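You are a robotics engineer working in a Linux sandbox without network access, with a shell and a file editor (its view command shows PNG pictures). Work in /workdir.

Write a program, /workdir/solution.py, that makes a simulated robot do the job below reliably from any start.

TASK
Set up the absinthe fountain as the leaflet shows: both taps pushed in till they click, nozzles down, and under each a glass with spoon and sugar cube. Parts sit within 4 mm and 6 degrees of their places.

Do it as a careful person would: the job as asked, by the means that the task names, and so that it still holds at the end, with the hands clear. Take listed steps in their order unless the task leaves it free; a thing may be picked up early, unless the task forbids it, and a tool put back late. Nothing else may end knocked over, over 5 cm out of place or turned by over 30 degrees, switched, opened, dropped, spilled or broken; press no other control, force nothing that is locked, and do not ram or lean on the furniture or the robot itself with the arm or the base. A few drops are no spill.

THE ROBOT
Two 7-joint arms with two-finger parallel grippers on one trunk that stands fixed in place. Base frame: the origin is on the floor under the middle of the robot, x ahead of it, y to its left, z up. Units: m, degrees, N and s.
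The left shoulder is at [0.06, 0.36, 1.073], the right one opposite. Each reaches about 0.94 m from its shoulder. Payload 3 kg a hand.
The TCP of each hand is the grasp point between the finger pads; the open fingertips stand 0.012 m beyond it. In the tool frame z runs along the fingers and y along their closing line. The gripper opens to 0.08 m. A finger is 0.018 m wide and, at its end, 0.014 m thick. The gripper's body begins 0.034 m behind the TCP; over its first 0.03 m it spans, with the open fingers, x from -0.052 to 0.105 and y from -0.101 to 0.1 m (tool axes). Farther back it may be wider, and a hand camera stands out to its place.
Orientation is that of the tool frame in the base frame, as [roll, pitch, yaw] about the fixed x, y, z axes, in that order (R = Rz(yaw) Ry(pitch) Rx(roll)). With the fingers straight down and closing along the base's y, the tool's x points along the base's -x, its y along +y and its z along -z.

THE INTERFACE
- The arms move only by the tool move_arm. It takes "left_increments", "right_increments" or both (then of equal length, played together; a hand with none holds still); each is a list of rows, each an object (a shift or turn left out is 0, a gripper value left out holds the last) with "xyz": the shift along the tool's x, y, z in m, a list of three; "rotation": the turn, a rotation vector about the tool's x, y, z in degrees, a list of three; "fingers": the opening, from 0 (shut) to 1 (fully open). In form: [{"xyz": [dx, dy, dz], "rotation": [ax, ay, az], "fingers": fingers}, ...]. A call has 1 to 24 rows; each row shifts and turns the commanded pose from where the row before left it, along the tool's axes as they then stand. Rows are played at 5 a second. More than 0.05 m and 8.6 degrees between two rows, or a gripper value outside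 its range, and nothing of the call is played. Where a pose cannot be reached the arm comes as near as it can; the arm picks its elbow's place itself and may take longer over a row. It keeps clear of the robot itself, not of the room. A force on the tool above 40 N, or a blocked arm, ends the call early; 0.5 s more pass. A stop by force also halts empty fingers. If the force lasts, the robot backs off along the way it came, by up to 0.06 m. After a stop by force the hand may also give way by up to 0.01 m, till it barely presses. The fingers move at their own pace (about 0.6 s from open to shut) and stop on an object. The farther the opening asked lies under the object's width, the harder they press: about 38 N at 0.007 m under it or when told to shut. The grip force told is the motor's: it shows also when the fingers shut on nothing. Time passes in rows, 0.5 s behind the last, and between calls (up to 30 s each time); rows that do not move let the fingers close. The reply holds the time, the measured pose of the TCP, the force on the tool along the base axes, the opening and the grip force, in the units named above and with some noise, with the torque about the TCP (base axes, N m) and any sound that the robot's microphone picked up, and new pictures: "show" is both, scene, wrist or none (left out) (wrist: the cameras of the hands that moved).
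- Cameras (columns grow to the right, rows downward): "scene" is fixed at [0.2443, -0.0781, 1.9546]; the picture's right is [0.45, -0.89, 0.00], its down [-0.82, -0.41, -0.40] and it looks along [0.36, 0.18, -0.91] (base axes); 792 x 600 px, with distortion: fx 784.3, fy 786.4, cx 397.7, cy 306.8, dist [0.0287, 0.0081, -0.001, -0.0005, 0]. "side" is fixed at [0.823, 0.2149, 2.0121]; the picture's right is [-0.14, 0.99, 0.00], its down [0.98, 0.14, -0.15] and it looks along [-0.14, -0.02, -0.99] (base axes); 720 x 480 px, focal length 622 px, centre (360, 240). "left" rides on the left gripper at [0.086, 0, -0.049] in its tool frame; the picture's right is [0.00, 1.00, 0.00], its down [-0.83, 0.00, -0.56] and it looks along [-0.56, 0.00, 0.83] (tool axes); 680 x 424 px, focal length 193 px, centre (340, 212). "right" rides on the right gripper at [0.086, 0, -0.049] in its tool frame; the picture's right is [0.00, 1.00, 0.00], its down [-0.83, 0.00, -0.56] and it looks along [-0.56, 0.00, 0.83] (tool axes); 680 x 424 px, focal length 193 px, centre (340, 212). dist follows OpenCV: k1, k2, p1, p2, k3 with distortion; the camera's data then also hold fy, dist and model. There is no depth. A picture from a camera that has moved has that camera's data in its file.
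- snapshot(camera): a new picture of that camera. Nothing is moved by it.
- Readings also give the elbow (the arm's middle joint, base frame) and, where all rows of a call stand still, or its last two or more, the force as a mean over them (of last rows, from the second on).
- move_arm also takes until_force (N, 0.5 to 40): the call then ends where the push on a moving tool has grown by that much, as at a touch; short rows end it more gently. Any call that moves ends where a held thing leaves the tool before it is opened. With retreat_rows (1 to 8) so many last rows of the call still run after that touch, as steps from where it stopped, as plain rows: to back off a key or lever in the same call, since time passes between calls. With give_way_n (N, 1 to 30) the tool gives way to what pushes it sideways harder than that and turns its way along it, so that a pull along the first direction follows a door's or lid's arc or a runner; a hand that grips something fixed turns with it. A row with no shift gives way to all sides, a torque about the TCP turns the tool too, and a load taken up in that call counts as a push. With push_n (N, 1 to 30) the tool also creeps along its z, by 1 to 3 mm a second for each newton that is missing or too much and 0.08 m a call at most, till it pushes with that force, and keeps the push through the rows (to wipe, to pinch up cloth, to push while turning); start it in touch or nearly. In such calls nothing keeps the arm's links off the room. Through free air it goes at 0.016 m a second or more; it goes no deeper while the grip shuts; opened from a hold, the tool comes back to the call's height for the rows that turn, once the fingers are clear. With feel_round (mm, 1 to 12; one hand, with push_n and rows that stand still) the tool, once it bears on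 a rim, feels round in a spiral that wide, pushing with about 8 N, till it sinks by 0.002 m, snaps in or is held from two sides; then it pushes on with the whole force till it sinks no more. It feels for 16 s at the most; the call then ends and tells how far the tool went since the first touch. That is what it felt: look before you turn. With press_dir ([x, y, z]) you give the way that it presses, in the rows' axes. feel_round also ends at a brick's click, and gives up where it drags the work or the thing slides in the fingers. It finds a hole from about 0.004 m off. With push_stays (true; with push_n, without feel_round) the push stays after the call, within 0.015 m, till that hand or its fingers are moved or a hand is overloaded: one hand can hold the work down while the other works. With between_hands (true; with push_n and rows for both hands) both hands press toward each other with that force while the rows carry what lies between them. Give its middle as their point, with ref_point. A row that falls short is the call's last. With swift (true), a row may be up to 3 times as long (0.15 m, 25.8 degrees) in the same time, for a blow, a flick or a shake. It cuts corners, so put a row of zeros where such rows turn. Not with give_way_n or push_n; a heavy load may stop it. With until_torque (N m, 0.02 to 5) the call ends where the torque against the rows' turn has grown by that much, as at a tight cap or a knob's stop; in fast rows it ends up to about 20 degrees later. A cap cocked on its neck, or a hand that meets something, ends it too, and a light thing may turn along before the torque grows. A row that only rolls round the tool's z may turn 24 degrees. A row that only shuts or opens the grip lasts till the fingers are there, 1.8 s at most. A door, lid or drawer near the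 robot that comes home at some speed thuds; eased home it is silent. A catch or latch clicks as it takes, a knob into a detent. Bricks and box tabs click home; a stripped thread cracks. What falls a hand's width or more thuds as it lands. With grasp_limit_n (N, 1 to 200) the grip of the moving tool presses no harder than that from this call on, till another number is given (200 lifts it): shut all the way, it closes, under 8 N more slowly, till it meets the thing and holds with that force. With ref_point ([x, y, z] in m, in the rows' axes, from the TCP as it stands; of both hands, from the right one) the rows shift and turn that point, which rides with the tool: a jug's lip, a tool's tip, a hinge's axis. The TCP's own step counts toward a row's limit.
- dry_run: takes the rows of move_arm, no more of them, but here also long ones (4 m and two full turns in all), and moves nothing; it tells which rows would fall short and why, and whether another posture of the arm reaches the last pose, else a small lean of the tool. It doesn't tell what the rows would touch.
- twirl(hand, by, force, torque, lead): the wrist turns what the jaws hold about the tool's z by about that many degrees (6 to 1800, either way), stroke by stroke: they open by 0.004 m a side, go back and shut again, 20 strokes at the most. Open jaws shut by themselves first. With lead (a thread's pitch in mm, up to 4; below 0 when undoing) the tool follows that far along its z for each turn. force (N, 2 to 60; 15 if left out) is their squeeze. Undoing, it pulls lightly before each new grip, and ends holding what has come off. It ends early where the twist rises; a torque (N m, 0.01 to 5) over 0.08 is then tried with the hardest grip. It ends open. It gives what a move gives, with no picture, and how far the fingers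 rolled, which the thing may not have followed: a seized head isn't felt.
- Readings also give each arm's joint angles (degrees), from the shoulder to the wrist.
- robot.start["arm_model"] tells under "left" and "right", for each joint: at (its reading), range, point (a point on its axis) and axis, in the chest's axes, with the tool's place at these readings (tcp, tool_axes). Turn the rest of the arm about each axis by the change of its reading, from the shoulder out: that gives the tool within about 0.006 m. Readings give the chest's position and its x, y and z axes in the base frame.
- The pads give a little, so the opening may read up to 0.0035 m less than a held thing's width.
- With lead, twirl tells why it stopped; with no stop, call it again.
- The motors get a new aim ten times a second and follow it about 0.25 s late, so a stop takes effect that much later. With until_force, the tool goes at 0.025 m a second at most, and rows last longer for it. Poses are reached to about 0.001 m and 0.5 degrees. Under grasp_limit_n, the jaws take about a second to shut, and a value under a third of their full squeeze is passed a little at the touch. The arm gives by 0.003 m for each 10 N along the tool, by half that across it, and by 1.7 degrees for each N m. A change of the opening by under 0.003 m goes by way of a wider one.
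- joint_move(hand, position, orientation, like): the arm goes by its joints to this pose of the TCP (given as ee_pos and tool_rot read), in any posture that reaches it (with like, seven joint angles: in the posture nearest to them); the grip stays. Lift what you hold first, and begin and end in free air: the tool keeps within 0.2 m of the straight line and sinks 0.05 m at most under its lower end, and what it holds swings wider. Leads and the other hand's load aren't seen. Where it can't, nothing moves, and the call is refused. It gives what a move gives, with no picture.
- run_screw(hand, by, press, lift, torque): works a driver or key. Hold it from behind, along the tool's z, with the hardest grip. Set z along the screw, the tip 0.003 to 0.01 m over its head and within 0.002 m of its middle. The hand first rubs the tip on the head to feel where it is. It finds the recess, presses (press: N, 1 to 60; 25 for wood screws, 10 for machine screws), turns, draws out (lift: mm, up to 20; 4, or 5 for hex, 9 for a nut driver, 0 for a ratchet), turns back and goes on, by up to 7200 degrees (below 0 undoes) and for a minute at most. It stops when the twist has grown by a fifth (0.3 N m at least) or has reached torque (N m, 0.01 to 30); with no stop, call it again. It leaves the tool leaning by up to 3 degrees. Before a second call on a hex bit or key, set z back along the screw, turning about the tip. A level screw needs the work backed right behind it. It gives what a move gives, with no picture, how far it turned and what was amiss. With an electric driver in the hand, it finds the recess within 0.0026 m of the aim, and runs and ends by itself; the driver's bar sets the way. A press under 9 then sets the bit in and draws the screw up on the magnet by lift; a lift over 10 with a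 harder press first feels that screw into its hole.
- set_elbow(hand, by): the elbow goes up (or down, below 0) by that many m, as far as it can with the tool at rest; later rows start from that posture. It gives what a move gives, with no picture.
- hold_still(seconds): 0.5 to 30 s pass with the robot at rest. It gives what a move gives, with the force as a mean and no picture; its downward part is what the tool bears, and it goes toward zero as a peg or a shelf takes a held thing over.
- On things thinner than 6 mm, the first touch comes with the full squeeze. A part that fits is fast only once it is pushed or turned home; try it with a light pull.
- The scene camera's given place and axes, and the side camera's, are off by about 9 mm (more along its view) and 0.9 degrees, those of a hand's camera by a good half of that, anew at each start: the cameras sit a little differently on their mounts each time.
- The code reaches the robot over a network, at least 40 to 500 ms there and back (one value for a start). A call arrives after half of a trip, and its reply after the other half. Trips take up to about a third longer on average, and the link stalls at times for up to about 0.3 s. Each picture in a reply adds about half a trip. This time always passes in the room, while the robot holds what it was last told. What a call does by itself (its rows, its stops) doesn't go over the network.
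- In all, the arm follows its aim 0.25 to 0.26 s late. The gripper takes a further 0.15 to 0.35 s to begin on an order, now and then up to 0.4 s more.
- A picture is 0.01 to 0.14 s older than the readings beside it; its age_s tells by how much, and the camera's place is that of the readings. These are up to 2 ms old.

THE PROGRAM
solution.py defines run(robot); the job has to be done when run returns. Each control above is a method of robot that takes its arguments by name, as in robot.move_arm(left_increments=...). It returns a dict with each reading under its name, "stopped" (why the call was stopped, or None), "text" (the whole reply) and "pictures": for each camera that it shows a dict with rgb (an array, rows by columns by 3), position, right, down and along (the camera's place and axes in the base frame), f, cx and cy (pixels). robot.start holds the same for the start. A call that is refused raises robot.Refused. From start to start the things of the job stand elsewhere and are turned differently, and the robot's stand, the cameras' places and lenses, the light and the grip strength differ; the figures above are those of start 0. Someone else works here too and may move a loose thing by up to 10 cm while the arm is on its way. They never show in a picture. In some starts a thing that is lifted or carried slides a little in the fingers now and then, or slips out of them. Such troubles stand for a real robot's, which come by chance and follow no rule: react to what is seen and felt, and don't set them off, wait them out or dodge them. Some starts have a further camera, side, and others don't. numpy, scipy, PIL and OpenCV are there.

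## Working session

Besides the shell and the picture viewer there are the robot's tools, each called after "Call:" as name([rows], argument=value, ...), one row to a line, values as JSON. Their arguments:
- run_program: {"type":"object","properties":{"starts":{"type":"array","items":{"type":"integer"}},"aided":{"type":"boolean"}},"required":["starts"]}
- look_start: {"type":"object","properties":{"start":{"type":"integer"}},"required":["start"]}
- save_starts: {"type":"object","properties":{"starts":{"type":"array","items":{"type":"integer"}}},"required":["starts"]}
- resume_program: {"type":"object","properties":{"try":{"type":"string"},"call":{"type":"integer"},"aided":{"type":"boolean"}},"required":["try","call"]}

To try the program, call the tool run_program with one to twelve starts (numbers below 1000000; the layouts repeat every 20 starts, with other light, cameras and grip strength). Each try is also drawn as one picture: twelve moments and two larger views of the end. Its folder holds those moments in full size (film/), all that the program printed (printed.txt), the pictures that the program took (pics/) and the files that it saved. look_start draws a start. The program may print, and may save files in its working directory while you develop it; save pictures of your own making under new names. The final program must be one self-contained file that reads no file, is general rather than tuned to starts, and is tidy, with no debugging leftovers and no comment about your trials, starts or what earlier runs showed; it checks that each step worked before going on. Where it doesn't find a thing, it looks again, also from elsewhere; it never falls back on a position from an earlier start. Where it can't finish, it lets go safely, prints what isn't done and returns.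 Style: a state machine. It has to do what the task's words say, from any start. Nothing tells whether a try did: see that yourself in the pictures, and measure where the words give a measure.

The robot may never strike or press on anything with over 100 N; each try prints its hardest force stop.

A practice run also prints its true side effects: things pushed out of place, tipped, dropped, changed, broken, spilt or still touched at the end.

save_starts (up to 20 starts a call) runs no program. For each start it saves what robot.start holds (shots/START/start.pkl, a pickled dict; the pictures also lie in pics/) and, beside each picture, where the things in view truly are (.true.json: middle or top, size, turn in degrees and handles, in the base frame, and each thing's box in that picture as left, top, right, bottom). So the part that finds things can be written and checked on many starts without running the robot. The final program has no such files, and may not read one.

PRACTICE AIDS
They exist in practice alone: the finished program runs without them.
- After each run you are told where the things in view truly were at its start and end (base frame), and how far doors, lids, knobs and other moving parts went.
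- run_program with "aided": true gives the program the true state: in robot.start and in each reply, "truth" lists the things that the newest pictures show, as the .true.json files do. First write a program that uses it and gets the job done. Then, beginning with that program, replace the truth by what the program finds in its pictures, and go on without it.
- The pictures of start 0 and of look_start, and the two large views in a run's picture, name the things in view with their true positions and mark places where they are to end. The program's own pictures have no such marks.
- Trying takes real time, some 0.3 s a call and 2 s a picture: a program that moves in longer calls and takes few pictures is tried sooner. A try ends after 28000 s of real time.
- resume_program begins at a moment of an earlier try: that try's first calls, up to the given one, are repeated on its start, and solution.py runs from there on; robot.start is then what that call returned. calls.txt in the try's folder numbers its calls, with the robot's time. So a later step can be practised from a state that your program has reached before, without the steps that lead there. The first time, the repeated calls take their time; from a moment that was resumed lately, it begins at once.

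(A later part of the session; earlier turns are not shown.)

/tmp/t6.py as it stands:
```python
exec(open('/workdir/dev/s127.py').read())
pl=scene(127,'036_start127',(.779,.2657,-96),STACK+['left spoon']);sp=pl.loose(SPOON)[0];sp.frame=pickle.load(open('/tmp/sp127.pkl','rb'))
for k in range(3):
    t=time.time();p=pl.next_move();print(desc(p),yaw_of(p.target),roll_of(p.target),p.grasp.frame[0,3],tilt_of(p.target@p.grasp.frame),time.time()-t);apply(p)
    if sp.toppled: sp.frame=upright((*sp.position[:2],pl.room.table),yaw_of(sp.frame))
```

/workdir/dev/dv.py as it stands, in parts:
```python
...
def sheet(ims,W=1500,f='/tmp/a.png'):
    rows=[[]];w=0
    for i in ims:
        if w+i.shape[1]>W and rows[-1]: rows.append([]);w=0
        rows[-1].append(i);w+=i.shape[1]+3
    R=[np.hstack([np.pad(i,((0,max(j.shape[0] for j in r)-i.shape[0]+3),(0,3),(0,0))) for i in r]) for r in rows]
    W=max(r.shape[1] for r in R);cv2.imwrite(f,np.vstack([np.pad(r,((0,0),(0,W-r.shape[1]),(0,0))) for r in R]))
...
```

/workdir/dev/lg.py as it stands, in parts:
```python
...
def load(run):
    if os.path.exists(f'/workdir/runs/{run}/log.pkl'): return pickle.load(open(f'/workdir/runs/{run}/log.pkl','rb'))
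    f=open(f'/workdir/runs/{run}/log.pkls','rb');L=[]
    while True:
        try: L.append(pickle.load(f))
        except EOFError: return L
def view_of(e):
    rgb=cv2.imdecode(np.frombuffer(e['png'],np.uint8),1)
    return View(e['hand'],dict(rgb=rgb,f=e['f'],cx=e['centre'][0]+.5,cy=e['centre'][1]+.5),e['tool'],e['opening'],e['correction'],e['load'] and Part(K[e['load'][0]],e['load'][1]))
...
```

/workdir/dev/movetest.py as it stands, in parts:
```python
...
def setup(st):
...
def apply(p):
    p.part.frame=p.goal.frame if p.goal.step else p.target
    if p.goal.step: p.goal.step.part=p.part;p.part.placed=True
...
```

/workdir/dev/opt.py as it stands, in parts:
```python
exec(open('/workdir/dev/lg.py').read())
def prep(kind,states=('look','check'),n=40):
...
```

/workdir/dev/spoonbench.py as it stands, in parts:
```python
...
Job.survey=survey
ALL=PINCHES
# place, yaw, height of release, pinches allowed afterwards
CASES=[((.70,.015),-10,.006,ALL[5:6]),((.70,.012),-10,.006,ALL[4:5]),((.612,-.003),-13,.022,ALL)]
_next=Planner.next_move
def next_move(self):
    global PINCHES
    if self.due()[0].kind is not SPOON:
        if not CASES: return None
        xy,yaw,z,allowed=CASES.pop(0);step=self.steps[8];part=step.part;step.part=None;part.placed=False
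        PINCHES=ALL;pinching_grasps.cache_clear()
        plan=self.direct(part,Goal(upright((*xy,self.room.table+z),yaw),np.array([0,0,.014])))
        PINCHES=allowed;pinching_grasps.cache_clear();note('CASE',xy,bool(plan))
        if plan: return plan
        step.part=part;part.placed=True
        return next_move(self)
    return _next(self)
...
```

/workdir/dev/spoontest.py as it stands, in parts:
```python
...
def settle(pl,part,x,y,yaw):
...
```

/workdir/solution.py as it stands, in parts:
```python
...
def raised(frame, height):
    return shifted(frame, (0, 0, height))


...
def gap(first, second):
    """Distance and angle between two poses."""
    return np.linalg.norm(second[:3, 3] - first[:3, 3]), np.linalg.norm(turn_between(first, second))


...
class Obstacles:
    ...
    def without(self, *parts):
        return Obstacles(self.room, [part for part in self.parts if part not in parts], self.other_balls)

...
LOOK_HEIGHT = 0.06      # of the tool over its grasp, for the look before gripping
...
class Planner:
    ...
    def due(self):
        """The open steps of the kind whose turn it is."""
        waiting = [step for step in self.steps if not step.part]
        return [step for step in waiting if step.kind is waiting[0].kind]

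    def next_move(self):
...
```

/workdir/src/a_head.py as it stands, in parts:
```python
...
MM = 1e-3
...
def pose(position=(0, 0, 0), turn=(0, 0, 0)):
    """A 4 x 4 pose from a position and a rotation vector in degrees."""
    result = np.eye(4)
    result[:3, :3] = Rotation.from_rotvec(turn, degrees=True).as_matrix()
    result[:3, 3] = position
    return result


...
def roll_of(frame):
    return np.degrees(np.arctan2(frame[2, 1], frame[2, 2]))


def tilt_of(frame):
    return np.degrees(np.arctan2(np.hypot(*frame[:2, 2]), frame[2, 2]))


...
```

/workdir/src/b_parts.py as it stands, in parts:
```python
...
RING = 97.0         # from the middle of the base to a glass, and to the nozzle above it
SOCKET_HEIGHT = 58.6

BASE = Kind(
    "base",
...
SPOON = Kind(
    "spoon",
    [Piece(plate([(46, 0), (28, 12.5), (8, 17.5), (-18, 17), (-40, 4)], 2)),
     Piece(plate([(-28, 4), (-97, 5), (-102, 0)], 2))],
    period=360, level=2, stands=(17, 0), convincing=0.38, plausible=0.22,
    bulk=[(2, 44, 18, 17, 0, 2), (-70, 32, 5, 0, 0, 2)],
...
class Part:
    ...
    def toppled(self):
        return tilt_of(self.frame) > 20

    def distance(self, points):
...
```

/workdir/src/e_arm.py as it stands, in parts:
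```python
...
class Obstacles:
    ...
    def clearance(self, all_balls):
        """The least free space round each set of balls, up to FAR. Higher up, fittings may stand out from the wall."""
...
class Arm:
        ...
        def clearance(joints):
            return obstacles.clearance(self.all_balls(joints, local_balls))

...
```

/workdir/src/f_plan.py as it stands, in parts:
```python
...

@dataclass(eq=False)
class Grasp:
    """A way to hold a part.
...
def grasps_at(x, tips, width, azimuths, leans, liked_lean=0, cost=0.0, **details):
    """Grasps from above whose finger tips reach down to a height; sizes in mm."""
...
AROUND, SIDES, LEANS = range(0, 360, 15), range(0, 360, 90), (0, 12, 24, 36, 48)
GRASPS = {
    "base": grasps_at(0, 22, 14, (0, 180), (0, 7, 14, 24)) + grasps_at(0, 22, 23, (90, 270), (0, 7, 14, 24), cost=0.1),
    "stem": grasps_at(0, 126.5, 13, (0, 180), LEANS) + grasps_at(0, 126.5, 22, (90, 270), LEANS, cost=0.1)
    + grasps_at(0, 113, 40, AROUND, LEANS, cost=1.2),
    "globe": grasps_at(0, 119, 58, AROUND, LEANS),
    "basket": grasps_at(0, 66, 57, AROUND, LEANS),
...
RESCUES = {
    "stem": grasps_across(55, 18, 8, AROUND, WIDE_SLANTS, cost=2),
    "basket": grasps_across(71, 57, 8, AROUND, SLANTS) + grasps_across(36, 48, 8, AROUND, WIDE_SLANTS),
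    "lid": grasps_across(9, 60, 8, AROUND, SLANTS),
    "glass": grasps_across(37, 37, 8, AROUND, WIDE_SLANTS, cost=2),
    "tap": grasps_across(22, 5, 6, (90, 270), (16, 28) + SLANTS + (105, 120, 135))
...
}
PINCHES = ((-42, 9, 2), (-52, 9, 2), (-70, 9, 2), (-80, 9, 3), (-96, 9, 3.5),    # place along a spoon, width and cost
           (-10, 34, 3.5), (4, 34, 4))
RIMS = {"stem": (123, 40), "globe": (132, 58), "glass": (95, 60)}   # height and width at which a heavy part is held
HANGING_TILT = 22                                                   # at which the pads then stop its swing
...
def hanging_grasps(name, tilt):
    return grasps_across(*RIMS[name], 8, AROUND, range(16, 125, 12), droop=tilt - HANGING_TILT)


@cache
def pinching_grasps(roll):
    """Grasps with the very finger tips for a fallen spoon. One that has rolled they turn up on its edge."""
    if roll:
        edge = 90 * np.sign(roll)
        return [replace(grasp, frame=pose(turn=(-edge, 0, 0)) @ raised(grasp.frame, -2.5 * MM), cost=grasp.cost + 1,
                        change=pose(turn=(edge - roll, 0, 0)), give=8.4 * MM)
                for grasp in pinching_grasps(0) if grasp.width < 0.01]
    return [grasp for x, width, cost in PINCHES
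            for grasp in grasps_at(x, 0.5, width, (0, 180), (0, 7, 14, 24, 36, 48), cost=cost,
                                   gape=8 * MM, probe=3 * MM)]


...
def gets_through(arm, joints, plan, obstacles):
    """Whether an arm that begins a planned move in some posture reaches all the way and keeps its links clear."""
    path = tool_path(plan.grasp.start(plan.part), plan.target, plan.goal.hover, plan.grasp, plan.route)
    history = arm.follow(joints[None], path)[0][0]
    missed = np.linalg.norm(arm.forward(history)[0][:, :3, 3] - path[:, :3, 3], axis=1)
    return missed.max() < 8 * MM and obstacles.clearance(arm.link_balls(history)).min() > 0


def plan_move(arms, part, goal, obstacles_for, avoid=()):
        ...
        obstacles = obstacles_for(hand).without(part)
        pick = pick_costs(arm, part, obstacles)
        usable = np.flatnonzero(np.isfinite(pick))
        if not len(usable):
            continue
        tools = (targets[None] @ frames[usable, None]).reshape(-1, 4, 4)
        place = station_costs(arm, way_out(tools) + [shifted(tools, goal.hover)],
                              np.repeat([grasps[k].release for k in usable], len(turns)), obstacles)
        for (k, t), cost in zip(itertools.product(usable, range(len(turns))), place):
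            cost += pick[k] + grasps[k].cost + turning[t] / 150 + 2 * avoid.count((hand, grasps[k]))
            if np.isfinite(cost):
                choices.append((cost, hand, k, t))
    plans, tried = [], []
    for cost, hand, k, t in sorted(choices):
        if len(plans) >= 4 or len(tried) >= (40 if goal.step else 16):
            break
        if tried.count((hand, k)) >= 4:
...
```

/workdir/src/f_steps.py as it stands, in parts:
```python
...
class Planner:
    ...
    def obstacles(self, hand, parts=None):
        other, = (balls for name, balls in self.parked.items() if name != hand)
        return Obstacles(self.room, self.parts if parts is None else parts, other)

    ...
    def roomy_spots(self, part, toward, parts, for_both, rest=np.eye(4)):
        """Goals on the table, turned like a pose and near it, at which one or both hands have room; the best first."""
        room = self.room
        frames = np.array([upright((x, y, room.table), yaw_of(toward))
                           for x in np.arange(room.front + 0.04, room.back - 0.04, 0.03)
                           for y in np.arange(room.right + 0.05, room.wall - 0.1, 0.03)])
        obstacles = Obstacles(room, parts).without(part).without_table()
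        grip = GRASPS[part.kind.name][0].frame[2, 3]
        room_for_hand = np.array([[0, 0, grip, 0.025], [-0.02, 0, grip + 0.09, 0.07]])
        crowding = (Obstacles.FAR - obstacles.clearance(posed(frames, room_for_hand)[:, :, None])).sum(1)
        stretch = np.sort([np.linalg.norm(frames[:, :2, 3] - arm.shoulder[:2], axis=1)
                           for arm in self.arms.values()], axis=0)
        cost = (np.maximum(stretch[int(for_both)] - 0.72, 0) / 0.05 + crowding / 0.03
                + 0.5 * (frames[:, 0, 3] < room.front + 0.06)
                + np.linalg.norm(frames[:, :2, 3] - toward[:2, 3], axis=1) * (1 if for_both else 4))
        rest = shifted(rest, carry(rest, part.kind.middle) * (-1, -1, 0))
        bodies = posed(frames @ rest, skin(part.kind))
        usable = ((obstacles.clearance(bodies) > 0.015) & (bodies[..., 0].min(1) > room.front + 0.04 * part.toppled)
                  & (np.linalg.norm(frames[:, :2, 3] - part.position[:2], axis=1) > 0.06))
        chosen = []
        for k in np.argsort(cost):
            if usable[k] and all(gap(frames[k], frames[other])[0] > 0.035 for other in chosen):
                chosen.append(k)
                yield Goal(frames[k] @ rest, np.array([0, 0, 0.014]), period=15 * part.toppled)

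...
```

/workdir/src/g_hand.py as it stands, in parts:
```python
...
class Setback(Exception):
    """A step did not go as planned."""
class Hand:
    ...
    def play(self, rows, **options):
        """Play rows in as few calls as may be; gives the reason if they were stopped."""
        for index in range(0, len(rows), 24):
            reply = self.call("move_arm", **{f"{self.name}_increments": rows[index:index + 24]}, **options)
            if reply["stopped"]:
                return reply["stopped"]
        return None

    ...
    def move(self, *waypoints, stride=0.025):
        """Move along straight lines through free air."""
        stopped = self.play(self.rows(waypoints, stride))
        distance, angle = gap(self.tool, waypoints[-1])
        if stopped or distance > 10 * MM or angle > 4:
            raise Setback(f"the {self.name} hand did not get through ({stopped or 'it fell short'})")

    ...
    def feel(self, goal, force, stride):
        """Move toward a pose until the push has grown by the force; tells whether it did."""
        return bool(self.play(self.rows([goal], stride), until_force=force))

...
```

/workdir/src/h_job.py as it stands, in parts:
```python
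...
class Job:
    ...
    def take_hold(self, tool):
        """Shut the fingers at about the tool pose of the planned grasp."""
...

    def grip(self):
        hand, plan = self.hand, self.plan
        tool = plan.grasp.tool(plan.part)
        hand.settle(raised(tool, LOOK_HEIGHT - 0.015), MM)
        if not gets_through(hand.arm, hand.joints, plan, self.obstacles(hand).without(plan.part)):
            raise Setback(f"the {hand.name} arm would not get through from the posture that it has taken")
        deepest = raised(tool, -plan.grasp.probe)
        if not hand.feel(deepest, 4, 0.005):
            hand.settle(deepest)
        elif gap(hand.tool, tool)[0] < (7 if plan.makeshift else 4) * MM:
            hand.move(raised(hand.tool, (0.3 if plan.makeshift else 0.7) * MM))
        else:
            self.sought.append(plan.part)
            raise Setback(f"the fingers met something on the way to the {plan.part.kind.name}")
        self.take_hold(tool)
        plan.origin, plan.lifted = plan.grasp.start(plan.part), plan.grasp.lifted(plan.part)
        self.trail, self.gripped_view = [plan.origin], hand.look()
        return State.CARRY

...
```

```bash
cd /workdir && python - <<'EOF'
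s=open('src/f_plan.py').read()
a=s.index('@cache\ndef pinching_grasps');b=s.index('@dataclass\nclass Goal')
s=s[:a]+'''@cache
def edgewise_grasps(roll):
    """Grasps for a spoon that leans to one side: the fingers close level and turn it up on its edge."""
    edge = np.copysign(90, roll)
    return [replace(grasp, frame=pose(turn=(-edge, 0, 0)) @ grasp.frame) for x in (-52, -70, -84, -96, -101)
            for grasp in grasps_at(x, -3, 9, (0, 180), LEANS, cost=2 - x / 40, gape=7 * MM, give=8.4 * MM,
                                   change=pose(turn=(edge - roll, 0, 0)), probe=3 * MM)]


def grasps_for(part):
    """The usual grasps, or also those for a part that has toppled or a spoon that may have fallen."""
    name, roll = part.kind.name, 10 * round(roll_of(part.frame) / 10)
    if part.kind is SPOON:
        return GRASPS[name] + RESCUES[name] + (edgewise_grasps(roll) if part.toppled and abs(roll) > 10 else [])
    if part.toppled and name in RIMS:
        return hanging_grasps(name, 5 * round(tilt_of(part.frame) / 5)) + RESCUES.get(name, [])
    return GRASPS[name] + (RESCUES.get(name, []) if part.toppled else [])


'''+s[b:]
a=s.index('}\nPINCHES =');b=s.index('RIMS = {')
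s=s[:a]+'''    "spoon": [grasp for x, width, cost in ((-42, 9, 2), (-52, 9, 2), (-70, 9, 2), (-80, 9, 3), (-96, 9, 3.5),
                                           (-10, 34, 3.5), (4, 34, 4))
              for grasp in grasps_at(x, 0.5, width, (0, 180), (0, 7, 14, 24, 36, 48), cost=cost,
                                     gape=8 * MM, probe=3 * MM)],
}
'''+s[b:]
open('src/f_plan.py','w').write(s)
s=open('dev/spoonbench.py').read()
s=s.replace("ALL=PINCHES","ALL=RESCUES['spoon']").replace("ALL[5:6]","ALL[120:144]").replace("ALL[4:5]","ALL[96:120]").replace("    global PINCHES\n","").replace("PINCHES=ALL;pinching_grasps.cache_clear()","RESCUES['spoon']=ALL").replace("PINCHES=allowed;pinching_grasps.cache_clear()","RESCUES['spoon']=allowed")
open('dev/spoonbench.py','w').write(s)
EOF
python /tmp/t6.py && python dev/spoonbench.py
```

```text
~spo@0.67,-0.03:R13(-15>-5)6.8SWMK -1.4973101006804627e-14 -68.00000000000001 -0.101 155.0834912569287 0.6472864151000977
~spo@0.62,0.10:R7(180>167)5.0MK -13.199320350491007 0.0 -0.08 173.0 3.189375400543213
rspo:L10(-13>-6)3.0 -6.000000000000012 0.0 -0.084 170.0 1.0148756504058838
```

```bash
cd /workdir && sed -i 's/((.70,.015),-10,.006/((.82,-.03),-10,.012/; s/((.70,.012),-10,.006/((.82,-.035),-10,.012/' dev/spoonbench.py && python dev/spoonbench.py && grep -n "^CASES" solution.py
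```

```text
2396:CASES=[((.82,-.03),-10,.012,ALL[120:144]),((.82,-.035),-10,.012,ALL[96:120]),((.612,-.003),-13,.022,ALL)]
```

Call:
resume_program(try="036_start127", call=366, aided=true)

```text
start 127: the program ran to its end; ended at 1352 s after 374 calls; force stops 0; side effects: none; picture: runs/040_start127/film.png
truly, at the start (base frame, m): fountain base middle [0.794, 0.252, 0.76], turned -91.0 degrees; fountain stem middle [0.831, 0.639, 0.812], turned -39.0 degrees; fountain globe middle [0.769, 0.492, 0.807], turned 111.0 degrees; ice basket middle [0.62, 0.435, 0.778], turned 122.0 degrees; fountain lid middle [0.638, 0.61, 0.761], turned -64.0 degrees; absinthe glass middle [0.806, -0.114, 0.789], turned -50.0 degrees; absinthe spoon middle [0.589, 0.102, 0.758], turned 167.0 degrees; sugar cube middle [0.552, -0.071, 0.748], turned -86.0 degrees; absinthe glass middle [0.831, -0.011, 0.789], turned -90.0 degrees; absinthe spoon middle [0.574, 0.038, 0.758], turned 167.0 degrees; sugar cube middle [0.702, 0.012, 0.748], turned 13.0 degrees; fountain tap middle [0.602, 0.312, 0.776], turned -79.0 degrees; fountain tap middle [0.62, 0.213, 0.776], turned -79.0 degrees; tap block middle [0.611, 0.263, 0.753], turned -79.0 degrees; spoon rest middle [0.593, 0.067, 0.748], turned -103.0 degrees; sugar dish middle [0.66, -0.085, 0.744], turned 0.0 degrees
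truly, at the end (base frame, m): fountain base middle [0.779, 0.266, 0.76], turned -96.0 degrees; fountain stem middle [0.779, 0.266, 0.828], turned -96.0 degrees; fountain globe middle [0.779, 0.266, 0.948], turned 84.0 degrees; ice basket middle [0.779, 0.265, 0.989], turned 115.0 degrees; fountain lid middle [0.779, 0.265, 1.041], turned -71.0 degrees; absinthe glass middle [0.77, 0.17, 0.805], turned -52.0 degrees; absinthe spoon middle [0.644, -0.035, 0.745], turned 172.0 degrees; sugar cube middle [0.552, -0.071, 0.748], turned -86.0 degrees; absinthe glass middle [0.792, 0.361, 0.805], turned -117.0 degrees; absinthe spoon middle [0.759, 0.365, 0.856], turned 174.0 degrees; sugar cube middle [0.702, 0.012, 0.748], turned 13.0 degrees; fountain tap middle [0.602, 0.312, 0.776], turned -79.0 degrees; fountain tap middle [0.62, 0.213, 0.776], turned -79.0 degrees; tap block middle [0.611, 0.263, 0.753], turned -79.0 degrees
The spoon is not seen where it was put.
Setback in GRIP: the spoon is not in the fingers.
Setback in GRIP: the spoon is not in the fingers.
Setback in GRIP: the spoon is not in the fingers.
Setback in GRIP: the spoon is not in the fingers.
Setback in GRIP: the spoon is not in the fingers.
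Setback in GRIP: the spoon is not in the fingers.
Setback in GRIP: the spoon is not in the fingers.
Setback in GRIP: the spoon is not in the fingers.
Setback in GRIP: the spoon is not in the fingers.
Setback in GRIP: the spoon is not in the fingers.
Setback in GRIP: the spoon is not in the fingers.
Setback in GRIP: the spoon is not in the fingers.
Setback in GRIP: the spoon is not in the fingers.
Setback in GRIP: the spoon is not in the fingers.
Setback in GRIP: the spoon is not in the fingers.
Not done: left spoon, right spoon, left cube, right cube, left tap, right tap.
```

```bash
cd /workdir && cp dev/solution_036.py solution.py; head -42 runs/040_start127/trace.txt | cut -c1-150; cat > /tmp/t5.py <<'EOF'
exec(open('/workdir/dev/lg.py').read())
L=load('040_start127')
ims=[]
for e in L:
    if e['move'] in(1,2) and e['state'] in('grip','aim','check','search') or e['move']==2:
        v=view_of(e);im=v.rgb[::-1,::-1,::-1][60:360,170:510].copy();cv2.putText(im,f"{e['move']} {e['state']}",(5,290),0,.6,(0,255,255),2);ims.append(im)
sheet(ims[:8],W=1400)
e=[e for e in L if e['move']==2][0];f=e['part'][1];print(f*1e3,roll_of(f))
EOF
python /tmp/t5.py
```

```text
   survey 0
   search 0
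     measure tap 3 m0.46 d [0.1 0.2 0. ] -0.2 err[0.1 0.2 0.1] yaw-1.1 tilt90
     measure spoon rest 3 m0.38 d [-0.2 -0.3  0. ] -0.1 err[-0.5 -0.1  0.1] yaw-0.3 tilt0
     measure cube 3 m0.51 d [-0.3  0.2  0. ] 2.1 err[-0.6 -0.3  0.1] yaw1.7 tilt0
1 ~spoon@0.65,0.12>0.67,-0.03:R3(-15>-0)6.8 call 7 t680 cpu1
     measure spoon 2 m0.45 d [-1.1  0.5  0. ] 0.2 err[-1.4  0.6 11.7] yaw0.4 tilt31
     stop 18 row 10 (right hand): asked;  [] [ 0.1 -0.5  0.6]
     held spoon w1.2 err[-1.5 -0.7 17.7] yaw-0.3 tilt93
     held spoon w1.2 err[-0.7  6.2 15.7] yaw2.9 tilt68
     lower -6.4
     measure spoon 2 m0.12 d [0. 0. 0.] 0.0 err[-2.2  9.  23.3] yaw9.0 tilt16
     measure spoon 5 m0.12 d [0. 0. 0.] 0.0 err[-2.2  9.  23.3] yaw9.0 tilt16
   search 44
     measure dish 3 m0.25 d [ 1.  -0.6  0. ] -0.4 err[ 0.3 -0.2  0.1] yaw-0.0 tilt0
     measure spoon rest 3 m0.38 d [0.3 0.5 0. ] 0.2 err[-0.3  0.4  0.1] yaw-0.1 tilt0
     measure cube 3 m0.52 d [ 0.  -0.1  0. ] -0.8 err[-0.6 -0.5  0.1] yaw1.0 tilt0
     measure cube 3 m0.41 d [ 0.1 -0.1  0. ] -0.7 err[ 0.  -0.1  0.1] yaw-1.3 tilt0
2 ~spoon@0.67,-0.04>0.62,0.10:R21(167>167)5.1 call 56 t784 cpu2
     measure spoon 2 m0.47 d [0.4 0.  0. ] 0.2 err[ 0.3 -0.5  8.8] yaw0.5 tilt16
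     stop 69 row 10 (right hand): asked;  [] [0.6 0.  0.3]
     width 0.0
   SETBACK grip the spoon is not in the fingers
   recover 71
3 ~spoon@0.67,-0.04>0.62,0.10:R19(-6>-13)5.2 call 74 t822 cpu3
     measure spoon 2 m0.61 d [-0.5 -0.3  0. ] 0.2 err[-0.2 -0.3  8.8] yaw-0.3 tilt16
     stop 87 row 10 (right hand): asked;  [] [ 0.6 -0.8  0. ]
     width 0.2
   SETBACK grip the spoon is not in the fingers
   recover 89
4 ~spoon@0.67,-0.04>0.62,0.10:R27(164>167)5.2 call 92 t854 cpu3
     measure spoon 2 m0.45 d [0.3 0.4 0. ] 0.3 err[0.1 0.2 8.8] yaw-0.1 tilt16
     stop 107 row 10 (right hand): asked;  [] [ 0.3 -0.8  0.2]
     width 0.0
   SETBACK grip the spoon is not in the fingers
   recover 109
5 ~spoon@0.67,-0.04>0.62,0.10:L21(168>167)5.2 call 112 t887 cpu4
     measure spoon 2 m0.52 d [0.1 0.1 0. ] -0.2 err[0.2 0.2 8.8] yaw-0.2 tilt16
     stop 129 row 10 (left hand): asked; t [] [-1.   0.3  0.7]
     width 0.0
   SETBACK grip the spoon is not in the fingers
   recover 131
[[ 987.65  156.53    7.03  671.5 ]
 [-151.58  943.17  295.71  -38.91]
 [  39.65 -293.13  955.25  745.76]
 [   0.      0.      0.   1000.  ]] -17.05911418023465
```

View /tmp/a.png

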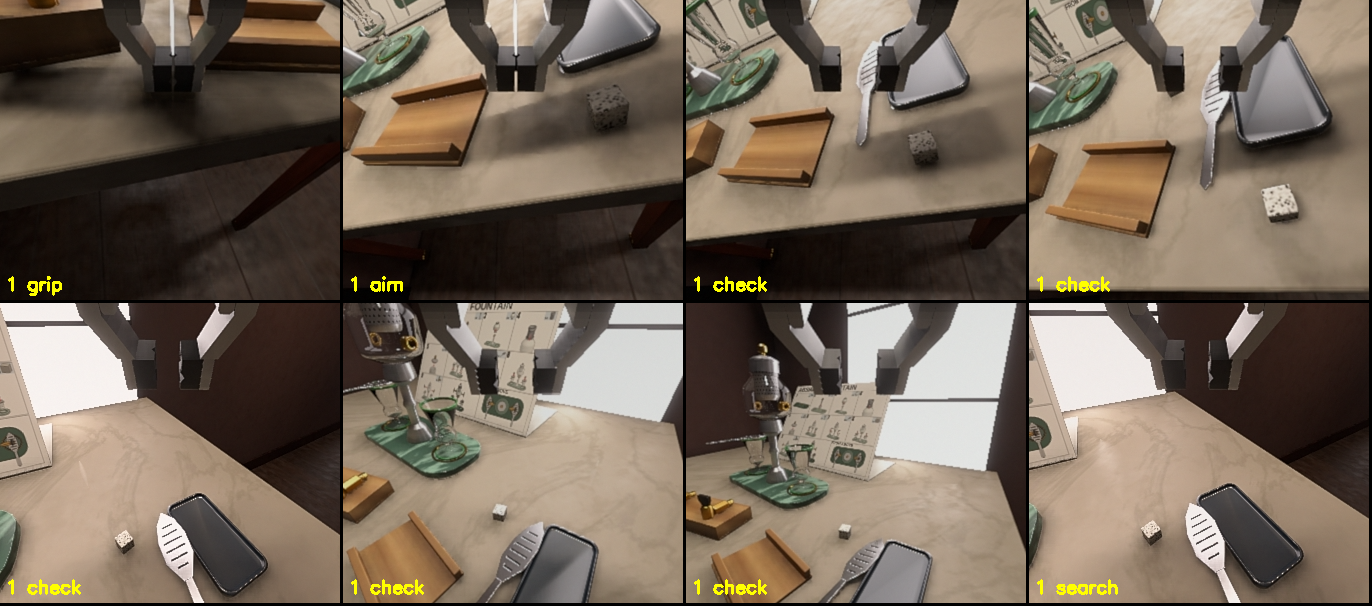

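```bash
cd /workdir && python - <<'EOF'
def sub(f,a,b):
    s=open(f).read();assert s.count(a)==1,(f,a,s.count(a));open(f,'w').write(s.replace(a,b))
sub('src/f_plan.py','''def grasps_for(part):
    """The usual grasps, or also those for a part that has toppled or a spoon that may have fallen."""
    name, roll = part.kind.name, 10 * round(roll_of(part.frame) / 10)
    if part.kind is SPOON:
        return GRASPS[name] + RESCUES[name] + (edgewise_grasps(roll) if part.toppled and abs(roll) > 10 else [])
''','''@cache
def levelling_grasps(roll):
    """Grasps for a spoon that lies flat on something, or nearly: the very finger tips close level."""
    return [replace(grasp, change=pose(turn=(-roll, 0, 0))) for grasp in RESCUES["spoon"]]


def grasps_for(part):
    """The usual grasps, or also those for a part that has toppled or a spoon that may have fallen."""
    name = part.kind.name
    if part.kind is SPOON:
        roll = 3 * round(roll_of(part.frame) / 3)
        return GRASPS[name] + (edgewise_grasps if abs(roll) > SPOON_LEANS else levelling_grasps)(roll)
''')
sub('src/f_plan.py','''        for (k, t), cost in zip(itertools.product(usable''','''        if part.kind is SPOON:                              # it would not come off fingers that lie one over the other
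            place[np.abs(tools[:, 2, 1]) > 0.7] = np.inf
        for (k, t), cost in zip(itertools.product(usable''')
sub('src/b_parts.py','''SOCKET_HEIGHT = 58.6
''','''SOCKET_HEIGHT = 58.6
SPOON_LEANS = 7.5   # degrees of roll from which a spoon counts as toppled
''')
sub('src/b_parts.py','''        return tilt_of(self.frame) > 20
''','''        return tilt_of(self.frame) > 20 or self.kind is SPOON and abs(roll_of(self.frame)) > SPOON_LEANS
''')
sub('src/f_steps.py','''        usable = ((obstacles.clearance(bodies) > 0.015) & (bodies[..., 0].min(1) > room.front + 0.04 * part.toppled)
''','''        usable = ((obstacles.clearance(bodies + (0, 0, 0, 0.025 * (part.kind is SPOON))) > 0.015)
                  & (bodies[..., 0].min(1) > room.front + 0.04 * part.toppled)
                  & (bodies[..., 1].min(1) > room.right + 0.04 * part.toppled - 0.02 * (not part.toppled))
''')
sub('src/f_steps.py','''                  & (bodies[..., 0].min(1) > room.front + 0.04 * part.toppled)
                  & (bodies[..., 1].min(1) > room.right + 0.04 * part.toppled - 0.02 * (not part.toppled))
''','''                  & ((bodies[..., :2].min(1) - (room.front, room.right)).min(1) > 0.04 * part.toppled)
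''')
EOF
python /tmp/t6.py && sed -i 's/^CASES=.*/CASES=[((.672,-.039),-9,.016,ALL),((.82,-.03),-10,.012,ALL[120:144]),((.82,-.035),-10,.012,ALL[96:120])]/' dev/spoonbench.py && python dev/spoonbench.py
```

```text
~spo@0.67,-0.18:R2(165>180)6.6SWMK -1.4973101006804627e-14 -68.00000000000001 -0.101 158.00000000000006 0.6917018890380859
~spo@0.62,0.10:R7(180>167)4.5MK -13.199320350491007 0.0 -0.07 173.0 2.9246509075164795
rspo:L10(-13>-6)3.0 -6.000000000000012 0.0 -0.084 170.0 0.6861593723297119
```

Call:
resume_program(try="036_start127", call=366, aided=true)

```text
start 127: the program ran to its end; ended at 2189 s after 886 calls; force stops 2, the hardest at 40 N; side effects: none; picture: runs/041_start127/film.png
truly, at the start (base frame, m): fountain base middle [0.794, 0.252, 0.76], turned -91.0 degrees; fountain stem middle [0.831, 0.639, 0.812], turned -39.0 degrees; fountain globe middle [0.769, 0.492, 0.807], turned 111.0 degrees; ice basket middle [0.62, 0.435, 0.778], turned 122.0 degrees; fountain lid middle [0.638, 0.61, 0.761], turned -64.0 degrees; absinthe glass middle [0.806, -0.114, 0.789], turned -50.0 degrees; absinthe spoon middle [0.589, 0.102, 0.758], turned 167.0 degrees; sugar cube middle [0.552, -0.071, 0.748], turned -86.0 degrees; absinthe glass middle [0.831, -0.011, 0.789], turned -90.0 degrees; absinthe spoon middle [0.574, 0.038, 0.758], turned 167.0 degrees; sugar cube middle [0.702, 0.012, 0.748], turned 13.0 degrees; fountain tap middle [0.602, 0.312, 0.776], turned -79.0 degrees; fountain tap middle [0.62, 0.213, 0.776], turned -79.0 degrees; tap block middle [0.611, 0.263, 0.753], turned -79.0 degrees; spoon rest middle [0.593, 0.067, 0.748], turned -103.0 degrees; sugar dish middle [0.66, -0.085, 0.744], turned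 0.0 degrees
truly, at the end (base frame, m): fountain base middle [0.779, 0.266, 0.76], turned -96.0 degrees; fountain stem middle [0.779, 0.266, 0.828], turned -96.0 degrees; fountain globe middle [0.779, 0.266, 0.948], turned 84.0 degrees; ice basket middle [0.779, 0.265, 0.989], turned 115.0 degrees; fountain lid middle [0.779, 0.265, 1.041], turned -71.0 degrees; absinthe glass middle [0.77, 0.17, 0.805], turned -52.0 degrees; absinthe spoon middle [0.74, 0.172, 0.856], turned 174.0 degrees; sugar cube middle [0.552, -0.071, 0.748], turned -86.0 degrees; absinthe glass middle [0.792, 0.361, 0.805], turned -117.0 degrees; absinthe spoon middle [0.762, 0.367, 0.856], turned 174.0 degrees; sugar cube middle [0.702, 0.012, 0.748], turned 13.0 degrees; fountain tap middle [0.602, 0.312, 0.776], turned -79.0 degrees; fountain tap middle [0.62, 0.213, 0.776], turned -79.0 degrees; tap block middle [0.611, 0.263, 0.753], turned -79.0 degrees
The spoon is not seen where it was put.
The spoon is no longer where it was.
The spoon is not seen where it was put.
The spoon is no longer where it was.
Setback in GRIP: the spoon is not in the fingers.
Setback in GRIP: the spoon is not in the fingers.
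Setback in GRIP: the spoon is not in the fingers.
Setback in GRIP: the spoon is not in the fingers.
Setback in GRIP: the spoon is not in the fingers.
Setback in GRIP: the spoon is not in the fingers.
Setback in GRIP: the spoon is not in the fingers.
Setback in GRIP: the spoon is not in the fingers.
Setback in GRIP: the spoon is not in the fingers.
Setback in GRIP: the spoon is not in the fingers.
Setback in GRIP: the spoon is not in the fingers.
Setback in GRIP: the spoon is not in the fingers.
The spoon is no longer where it was.
The right spoon does not sit true.
No way found to set the left cube.
Not done: left cube, right cube, left tap, right tap.
```

```bash
cd /workdir && cp dev/solution_036.py solution.py; grep -v -E "measure (tap|dish|cube|spoon rest|glass|base)|recover|SETBACK" runs/041_start127/trace.txt | cut -c1-110 | sed 's/  */ /g; s/row [0-9]* (.* hand)//' | awk '/^[0-9]/{printf "\n"} {printf "%s;",$0}' | cut -c1-420
```

```text
 survey 0; search 0;
1 ~spoon@0.65,0.12>0.67,-0.18:R1(165>180)6.5 call 7 t680 cpu1; measure spoon 2 m0.48 d [1. 0.4 0. ] -0.1 err[ 0.6 0.4 11.6] yaw0.1 tilt31; held spoon w1.1 err[ 0.6 0.2 21.6] yaw0.2 tilt90; held spoon w1.1 err[ 1. 4.5 19.4] yaw2.8 tilt68; lower -5.4; measure spoon 2 m0.03 d [0. 0. 0.] 0.0 err[ 1.1 18.4 20.3] yaw12.0 tilt0; measure spoon 5 m0.09 d [0. 0. 0.] 0.0 err[ 1.1 18.4 20.3] yaw12.0 tilt0; search 54;
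2 ~spoon@0.67,-0.20>0.62,0.10:R7(168>167)4.4 call 63 t790 cpu6; measure spoon 2 m0.56 d [-0.5 -0.1 0. ] 0.0 err[ 0.1 -0.3 0.1] yaw-0.3 tilt0; stop 77 : asked; [] [0.2 0.8 0.2]; held spoon w8.1 err[ 0.3 -0.4 0.1] yaw0.0 tilt0; held spoon w8.1 err[ 0.3 -0. 0.5] yaw0.1 tilt1; stop 89 : asked; [] [-0.2 0. -0.4]; lower 0.0; measure spoon 2 m0.56 d [1. 0.6 0. ] -0.5 err[ 0.8 -0.2 0.1] yaw0.3 tilt0;
3 right spoon@0.62,0.10>0.77,0.17:L10(-14>-6)3.1 call 95 t861 cpu4; measure spoon 2 m0.62 d [ 0. -0.4 0. ] 0.1 err[ 0.8 -0.5 0.1] yaw0.4 tilt0; held spoon w9.4 err[0.8 0.3 0.1] yaw0.3 tilt0; held spoon w9.4 err[0.9 0. 0.4] yaw-0.1 tilt0; held spoon w9.4 err[0. 0.1 0.6] yaw-0.1 tilt0; stop 127 : asked; t [] [-0.3 -0.2 0.2]; lower -0.6; measure spoon 2 m0.57 d [-2.1 -1.1 0. ] -0.1 err[-0. 0.1 0.1] yaw-0.1 tilt0; measur
4 left spoon@0.79,0.36>0.79,0.36:L10(-6>-6)2.4 call 146 t948 cpu0; measure spoon 2 m0.55 d [-2.2 -0.4 0. ] -0.4 err[ 0.1 -0.3 0.1] yaw-0.4 tilt0; held spoon w9.5 err[ 0.2 -0.2 0.1] yaw-0.5 tilt0; held spoon w9.5 err[0.5 0.4 0. ] yaw-0.0 tilt0; held spoon w9.5 err[ 0. -0.7 -0.2] yaw-0.0 tilt0; stop 174 : asked; t [] [-0.2 1. 0. ]; lower -0.5; measure spoon 2 m0.55 d [0.9 1.3 0. ] -0.1 err[ 0.2 -0.6 0.1] yaw-0.1 tilt0;
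5 ~spoon@0.77,0.17>0.67,-0.04:L0(-6>-9)3.1 call 180 t999 cpu1; measure spoon 2 m0.59 d [-0.2 -0.3 0. ] -0.1 err[ 0.1 -0.1 0.1] yaw-0.1 tilt0; held spoon w9.2 err[-0. -0.1 0.1] yaw-0.0 tilt0; held spoon w9.2 err[ 0.4 -0.8 1. ] yaw-0.3 tilt0; lower -5.7; measure spoon 2 m0.28 d [-2.9 -1.2 0. ] -0.2 err[-3.6 -0.3 20.1] yaw-1.2 tilt16;
6 right spoon@0.67,-0.04>0.77,0.17:L10(-9>-6)3.3 call 212 t1050 cpu1; measure spoon 2 m0.20 d [0. 0. 0.] 0.0 err[-3.6 -0.3 20.1] yaw-1.2 tilt16; search 218;
7 ~spoon@0.67,-0.04>0.77,-0.03:R10(173>115)6.7 call 227 t1075 cpu1; measure spoon 2 m0.36 d [ 0.3 -0.2 0. ] -0.4 err[ 0.4 -0.2 9.7] yaw-0.1 tilt16; stop 240 : asked; [] [0.3 1.6 0.1]; held spoon w9.4 err[ 1.4 -0. 4.7] yaw0.1 tilt6; held spoon w9.4 err[3.2 0.2 5.6] yaw1.6 tilt19; lower -5.4; measure spoon 2 m0.08 d [0. 0. 0.] 0.0 err[ 5. 1.9 20.3] yaw5.0 tilt0; measure spoon 5 m0.09 d [0. 0. 0.] 0.0 err[ 5. 1.9 20.3] 
8 ~spoon@0.77,-0.03>0.62,0.10:L14(-75>-13)5.1 call 282 t1187 cpu4; measure spoon 2 m0.49 d [-0.6 -0.2 0. ] -0.1 err[-0.5 -0. 0.1] yaw0.2 tilt0; stop 302 : the force on the tool passed its limit a [] [-0.7 -0.1 1.6]; held spoon w8.3 err[-0.5 -0.6 0.1] yaw0.0 tilt0; held spoon w8.3 err[ 1.3 0.1 19.5] yaw-0.2 tilt9; lower -3.9; measure spoon 2 m0.62 d [-1.9 0.3 0. ] -0.0 err[ 0.8 -1. 0.1] yaw-0.2 tilt0;
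9 right spoon@0.62,0.10>0.77,0.17:L10(-13>-6)3.0 call 319 t1261 cpu1; measure spoon 2 m0.63 d [-0.3 0.2 0. ] -0.0 err[ 0.5 -0.7 0.1] yaw-0.2 tilt0; held spoon w9.4 err[ 0.5 -0.8 0.1] yaw-0.2 tilt0; held spoon w9.4 err[ 0.5 -0.3 0. ] yaw-0.0 tilt0; held spoon w9.4 err[-0.2 -0.6 0.2] yaw-0.0 tilt0; stop 346 : asked; t [] [-0.7 -0.1 0.2]; lower -1.0; measure spoon 2 m0.56 d [-0.2 -0.5 0. ] -0.0 err[-0.2 -0.4 0.1] yaw-0.
10 ~spoon@0.77,0.17>0.82,-0.03:L10(-6>-10)3.6 call 352 t1313 cpu1; measure spoon 2 m0.55 d [-0. 0.1 0. ] 0.1 err[-0.2 -0.3 0.1] yaw0.1 tilt0; held spoon w9.4 err[-0.4 -0.8 0.1] yaw-0.5 tilt0; held spoon w9.4 err[ 0.2 -0.7 -0.1] yaw-0.2 tilt0; stop 375 : asked; t [] [-0.9 0.5 0.6]; lower -4.6; measure spoon 2 m0.23 d [2.3 3.4 0. ] 1.5 err[ 1.7 1.3 12.1] yaw1.5 tilt0;
11 right spoon@0.82,-0.03>0.77,0.17:L10(-9>-6)3.8 call 381 t1359 cpu1; measure spoon 2 m0.13 d [0. 0. 0.] 0.0 err[ 1.7 1.3 12.1] yaw1.5 tilt0; search 387;
12 ~spoon@0.82,-0.03>0.62,0.10:R14(-10>-13)4.4 call 396 t1386 cpu4; measure spoon 2 m0.55 d [-0.4 0.3 0. ] -0.2 err[-0.2 -0.3 0.1] yaw0.2 tilt0; stop 406 : the force on the tool passed its limit [] [0. 0.4 0.2]; held spoon w8.6 err[-0.2 0.6 0.1] yaw0.4 tilt0; held spoon w8.6 err[ 0.9 -0.9 19.4] yaw-0.4 tilt9; slide 3.4 mm 0.7 deg err[ 4.1 -1.7 20.1] yaw-0.4 tilt9; lower -3.3; measure spoon 2 m0.61 d [-6.6 1.6 0. ] -0
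13 right spoon@0.61,0.10>0.77,0.17:L10(-13>-6)3.0 call 423 t1445 cpu1; measure spoon 2 m0.65 d [ 0.7 -0.2 0. ] 0.1 err[ 0.8 -0.9 0.1] yaw-0.4 tilt0; held spoon w9.5 err[1. 0.8 0.1] yaw0.7 tilt0; held spoon w9.5 err[ 0.4 0. -0.2] yaw0.0 tilt1; held spoon w9.5 err[ 0.3 -0.1 -0.2] yaw0.0 tilt1; stop 452 : asked; t [] [-0.4 -0.1 -0.6]; lower -0.7; measure spoon 2 m0.56 d [-0.8 -0.1 0. ] -0.1 err[ 0.2 -1. 0.1] yaw-0.1 til
14 ~spoon@0.77,0.17>0.82,-0.04:L10(-6>-10)3.6 call 458 t1502 cpu1; measure spoon 2 m0.56 d [0.1 0.1 0. ] -0.1 err[ 0.3 -0.8 0.1] yaw-0.2 tilt0; held spoon w9.6 err[ 0.2 -0.7 0.1] yaw-0.5 tilt0; held spoon w9.6 err[ 0. -0.3 1.3] yaw0.1 tilt0; stop 487 : asked; t [] [0.1 0.9 0.2]; lower -3.2; measure spoon 2 m0.26 d [-4.6 -0.5 0. ] -0.3 err[-5.2 -0.1 12.1] yaw-1.3 tilt0;
15 right spoon@0.82,-0.04>0.77,0.17:L10(-10>-6)3.9 call 493 t1554 cpu1; measure spoon 2 m0.34 d [-4.8 2.4 0. ] 1.0 err[-10. 2.3 12.1] yaw-0.2 tilt0; width 0.1;
16 right spoon@0.81,-0.03>0.77,0.17:L20(-9>-6)4.0 call 514 t1583 cpu1; measure spoon 2 m0.30 d [-1.7 0.6 0. ] 0.0 err[-11.8 2.8 12.1] yaw-0.2 tilt0; width 0.0;
17 right spoon@0.81,-0.03>0.77,0.17:L20(-9>-6)4.0 call 533 t1610 cpu1; measure spoon 2 m0.33 d [-1.8 0. 0. ] 0.1 err[-13.5 2.9 12.1] yaw-0.1 tilt0; width 0.0;
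18 right spoon@0.81,-0.03>0.77,0.17:L30(171>174)4.0 call 552 t1635 cpu1; measure spoon 2 m0.24 d [ 6.5 -3.1 0. ] 0.1 err[-7.1 -0.3 12.1] yaw-0.0 tilt0; width 0.3;
19 right spoon@0.81,-0.04>0.77,0.17:L10(-9>-6)4.2 call 576 t1670 cpu1; measure spoon 2 m0.32 d [-2.4 2.2 0. ] 0.1 err[-9.4 1.9 12.1] yaw0.1 tilt0; width 0.0;
20 right spoon@0.81,-0.03>0.77,0.17:R30(171>174)4.1 call 597 t1702 cpu1; measure spoon 2 m0.27 d [ 6.4 -2.7 0. ] 0.4 err[-3.1 -0.7 12.1] yaw0.5 tilt0; width 0.1;
21 right spoon@0.82,-0.04>0.77,0.17:L20(172>174)4.2 call 621 t1740 cpu1; measure spoon 2 m0.25 d [0.4 0.3 0. ] -0.1 err[-2.7 -0.5 12.1] yaw0.4 tilt0; width 0.0;
22 right spoon@0.82,-0.04>0.77,0.17:R40(171>174)4.3 call 646 t1781 cpu1; measure spoon 2 m0.30 d [3.3 2.2 0. ] 0.3 err[ 0.6 1.7 12.1] yaw0.7 tilt0; width 0.0;
23 right spoon@0.82,-0.03>0.77,0.17:L10(172>174)4.2 call 668 t1818 cpu1; measure spoon 2 m0.23 d [-1.8 0.4 0. ] -0.2 err[-1.2 2.1 12.1] yaw0.6 tilt0; width 0.0;
24 right spoon@0.82,-0.03>0.77,0.17:L20(172>174)4.1 call 690 t1855 cpu1; measure spoon 2 m0.23 d [-1.7 -2.2 0. ] 0.1 err[-3. -0.1 12.1] yaw0.6 tilt0; width 0.2;
25 right spoon@0.82,-0.04>0.77,0.17:L40(172>174)4.2 call 708 t1881 cpu1; measure spoon 2 m0.29 d [2.7 2.1 0. ] 0.2 err[-0.2 2. 12.1] yaw0.8 tilt0; width 0.2;
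26 right spoon@0.82,-0.03>0.77,0.17:R20(-8>-6)4.2 call 726 t1909 cpu1; measure spoon 2 m0.23 d [-5.5 -0.4 0. ] -1.3 err[-5.7 1.6 12.1] yaw-0.4 tilt0; width 0.0;
27 right spoon@0.81,-0.03>0.77,0.17:L10(171>174)4.3 call 749 t1945 cpu1; measure spoon 2 m0.19 d [0. 0. 0.] 0.0 err[-5.7 1.6 12.1] yaw-0.4 tilt0; search 760;
28 ~spoon@0.82,-0.04>0.62,0.10:R14(-9>-13)4.4 call 772 t1988 cpu4; measure spoon 2 m0.56 d [-0.6 -0. 0. ] -0.3 err[-0.4 -0.2 0.1] yaw-0.7 tilt0; stop 784 : asked; [] [-0.7 0. 0.1]; held spoon w8.5 err[ 0.7 -0.1 0.1] yaw0.2 tilt0; held spoon w8.5 err[ 1.7 -0. 17.3] yaw0.1 tilt8; slide 3.7 mm 0.2 deg err[ 4.7 -0.7 19.4] yaw0.1 tilt8; stop 796 : asked; [] [-0.2 0.4 0.2]; lower -4.4; measure spoon 2 m0.60 d [-6.9 3.3 0. 
29 right spoon@0.61,0.10>0.77,0.17:L0(-13>-6)3.0 call 802 t2050 cpu1; measure spoon 2 m0.63 d [-0.1 -0.5 0. ] -0.0 err[ 0.7 -0.5 0.1] yaw-0.1 tilt0; held spoon w9.2 err[ 0.7 -0.7 0.1] yaw-0.1 tilt0; held spoon w9.3 err[ 1. -0.3 19.6] yaw-0.1 tilt5; held spoon w9.3 err[ 0.5 -0.1 17.9] yaw-0.1 tilt5; slide 14.4 mm 4.7 deg err[ 4.1 40.2 7.8] yaw-0.1 tilt5; lower -6.5; measure spoon 2 m0.56 d [-3.6 0.6 0. ] -0.1 err[ 0.4
30 right spoon@0.77,0.17>0.77,0.17:L0(-6>-6)2.5 call 850 t2132 cpu1; measure spoon 2 m0.60 d [-0.1 -0.3 0. ] -0.1 err[ 0.5 -0.2 0.1] yaw-0.1 tilt0; held spoon w9.3 err[0.6 0.2 0.1] yaw0.2 tilt0; held spoon w9.3 err[0.8 0. 0.7] yaw-0.0 tilt0; held spoon w9.3 err[ 0.7 -0.2 1. ] yaw0.1 tilt0; lower -5.1; measure spoon 2 m0.59 d [-0.5 -0.5 0. ] -0.1 err[ 0.5 -0.3 0.1] yaw-0.1 tilt0; finish 884;cpu 138.020812594 calls 886
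```

```bash
cd /workdir && python - <<'EOF'
def sub(f,a,b):
    s=open(f).read();assert s.count(a)==1,(f,a,s.count(a));open(f,'w').write(s.replace(a,b))
s=open('src/h_job.py').read()
a=s.index('    def grip(self):');b=s.index('        plan.origin, plan.lifted = plan.grasp.start')
s=s[:a]+'''    def grip(self):
        """Come down on the part and take it. If that fails, it and its neighbours are looked for anew."""
        hand, plan = self.hand, self.plan
        tool, probe = plan.grasp.tool(plan.part), plan.grasp.probe
        hand.settle(raised(tool, LOOK_HEIGHT - 0.015), MM)
        if not gets_through(hand.arm, hand.joints, plan, self.obstacles(hand).without(plan.part)):
            raise Setback(f"the {hand.name} arm would not get through from the posture that it has taken")
        self.sought.append(plan.part)
        if not (hand.feel(raised(tool, probe), 4, 0.005) or probe and hand.feel(raised(tool, -probe), 4, MM)):
            hand.settle(raised(tool, -probe))
        elif gap(hand.tool, tool)[0] < (7 if plan.makeshift else 4) * MM:
            hand.move(raised(hand.tool, (0.3 if plan.makeshift else 0.7) * MM))
        else:
            raise Setback(f"the fingers met something on the way to the {plan.part.kind.name}")
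        self.take_hold(tool)
        self.sought.remove(plan.part)
'''+s[b:]
open('src/h_job.py','w').write(s)
sub('src/g_hand.py','''            if reply["stopped"]:
                return reply["stopped"]
''','''            if reply["stopped"] or "leant on" in reply["text"]:
                return reply["stopped"] or "the arm leant on something"
''')
EOF
cat src/*.py > solution.py; awk 'length>120{print FILENAME": "FNR}' src/*.py; python -m pyflakes solution.py 2>&1 | head; diff <(cat dev/solution_036.py) solution.py | grep -c '^[<>]'
export OMP_NUM_THREADS=1 OPENBLAS_NUM_THREADS=1; unset V
cat > /tmp/t8.py <<'EOF'
__name__='x'
exec(open('/workdir/dev/movetest.py').read())
for st in map(int,sys.argv[1:]):
    pl=setup(st);n=bad=0
    while pl.due():
        p=pl.next_move()
        if not p: print(st,'FAIL');break
        n+=1;bad+=not gets_through(pl.arms[p.hand],p.posture,p,pl.obstacles(p.hand).without(p.part));apply(p)
    print(st,'moves',n,'refused',bad,end='; ',flush=True)
EOF
(timeout 500 python dev/spoontest.py 6 1 3 8 9 > /tmp/sp_a.txt 2>&1 &) ; timeout 420 python /tmp/t8.py 0 1 2 3 4 5 6 7 8 9 10 11 12 13 14 15 16 17 18 19; echo; cut -c1-200 /tmp/sp_a.txt
```

```text
python3.13: No module named pyflakes
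85
0 moves 12 refused 0; 1 moves 15 refused 0; 2 moves 14 refused 0; 3 moves 13 refused 0; 4 moves 14 refused 0; 5 moves 14 refused 0; 6 moves 15 refused 0; 7 moves 13 refused 0; 8 moves 14 refused 0; 
   FAIL 1 0.658 -0.084 z9 yaw-30 pitch4 roll-27 ['~spo@0.67,0.31:L4(-30>-0)6.2SWMK', '~spo@0.59,0.26:L1(-0>-70)4.8SWMK', '~spo@0.62,0.34:L12(-70>75)5.9SWMK']
   FAIL 1 0.662 -0.063 z9 yaw-3 pitch4 roll-29 ['~spo@0.67,0.31:L28(-4>-9)7.1SWMK', '~spo@0.59,0.26:L1(-0>-70)4.8SWMK', '~spo@0.62,0.34:L12(-70>75)5.9SWMK']
   FAIL 1 0.731 0.001 z16 yaw-13 pitch0 roll0 []
   FAIL 1 0.659 -0.054 z-0 yaw10 pitch0 roll0 []
   FAIL 1 0.690 -0.071 z10 yaw4 pitch-7 roll-29 ['~spo@0.67,0.31:L5(3>-5)6.8SWMK', '~spo@0.59,0.26:L1(-0>-70)4.8SWMK', '~spo@0.62,0.34:L12(-70>75)5.9SWMK']
1 n 12 bad 5 t128
3 n 12 bad 0 t116
   FAIL 8 0.635 0.123 z32 yaw-7 pitch-21 roll-31 ['~spo@0.67,-0.33:R9(-7>-5)5.8SWMK', '~spo@0.86,-0.15:R1(180>110)5.3SWMK', 'rspo:L10(-1>-3)3.1']
   FAIL 8 0.701 -0.031 z11 yaw-9 pitch5 roll32 ['~spo@0.67,-0.33:R5(-9>-0)5.2SWMK', '~spo@0.62,0.39:R36(-179>-95)8.1SWMK', '~spo@0.59,0.43:L1(70>-70)5.7SWMK']
   FAIL 8 0.674 -0.062 z9 yaw-12 pitch4 roll-28 ['~spo@0.67,-0.33:R4(-12>-0)5.5SWMK', '~spo@0.86,-0.15:R1(180>110)5.3SWMK', '~cub@0.55,0.00:R0(37>87)2.4']
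8 n 12 bad 3 t163
```

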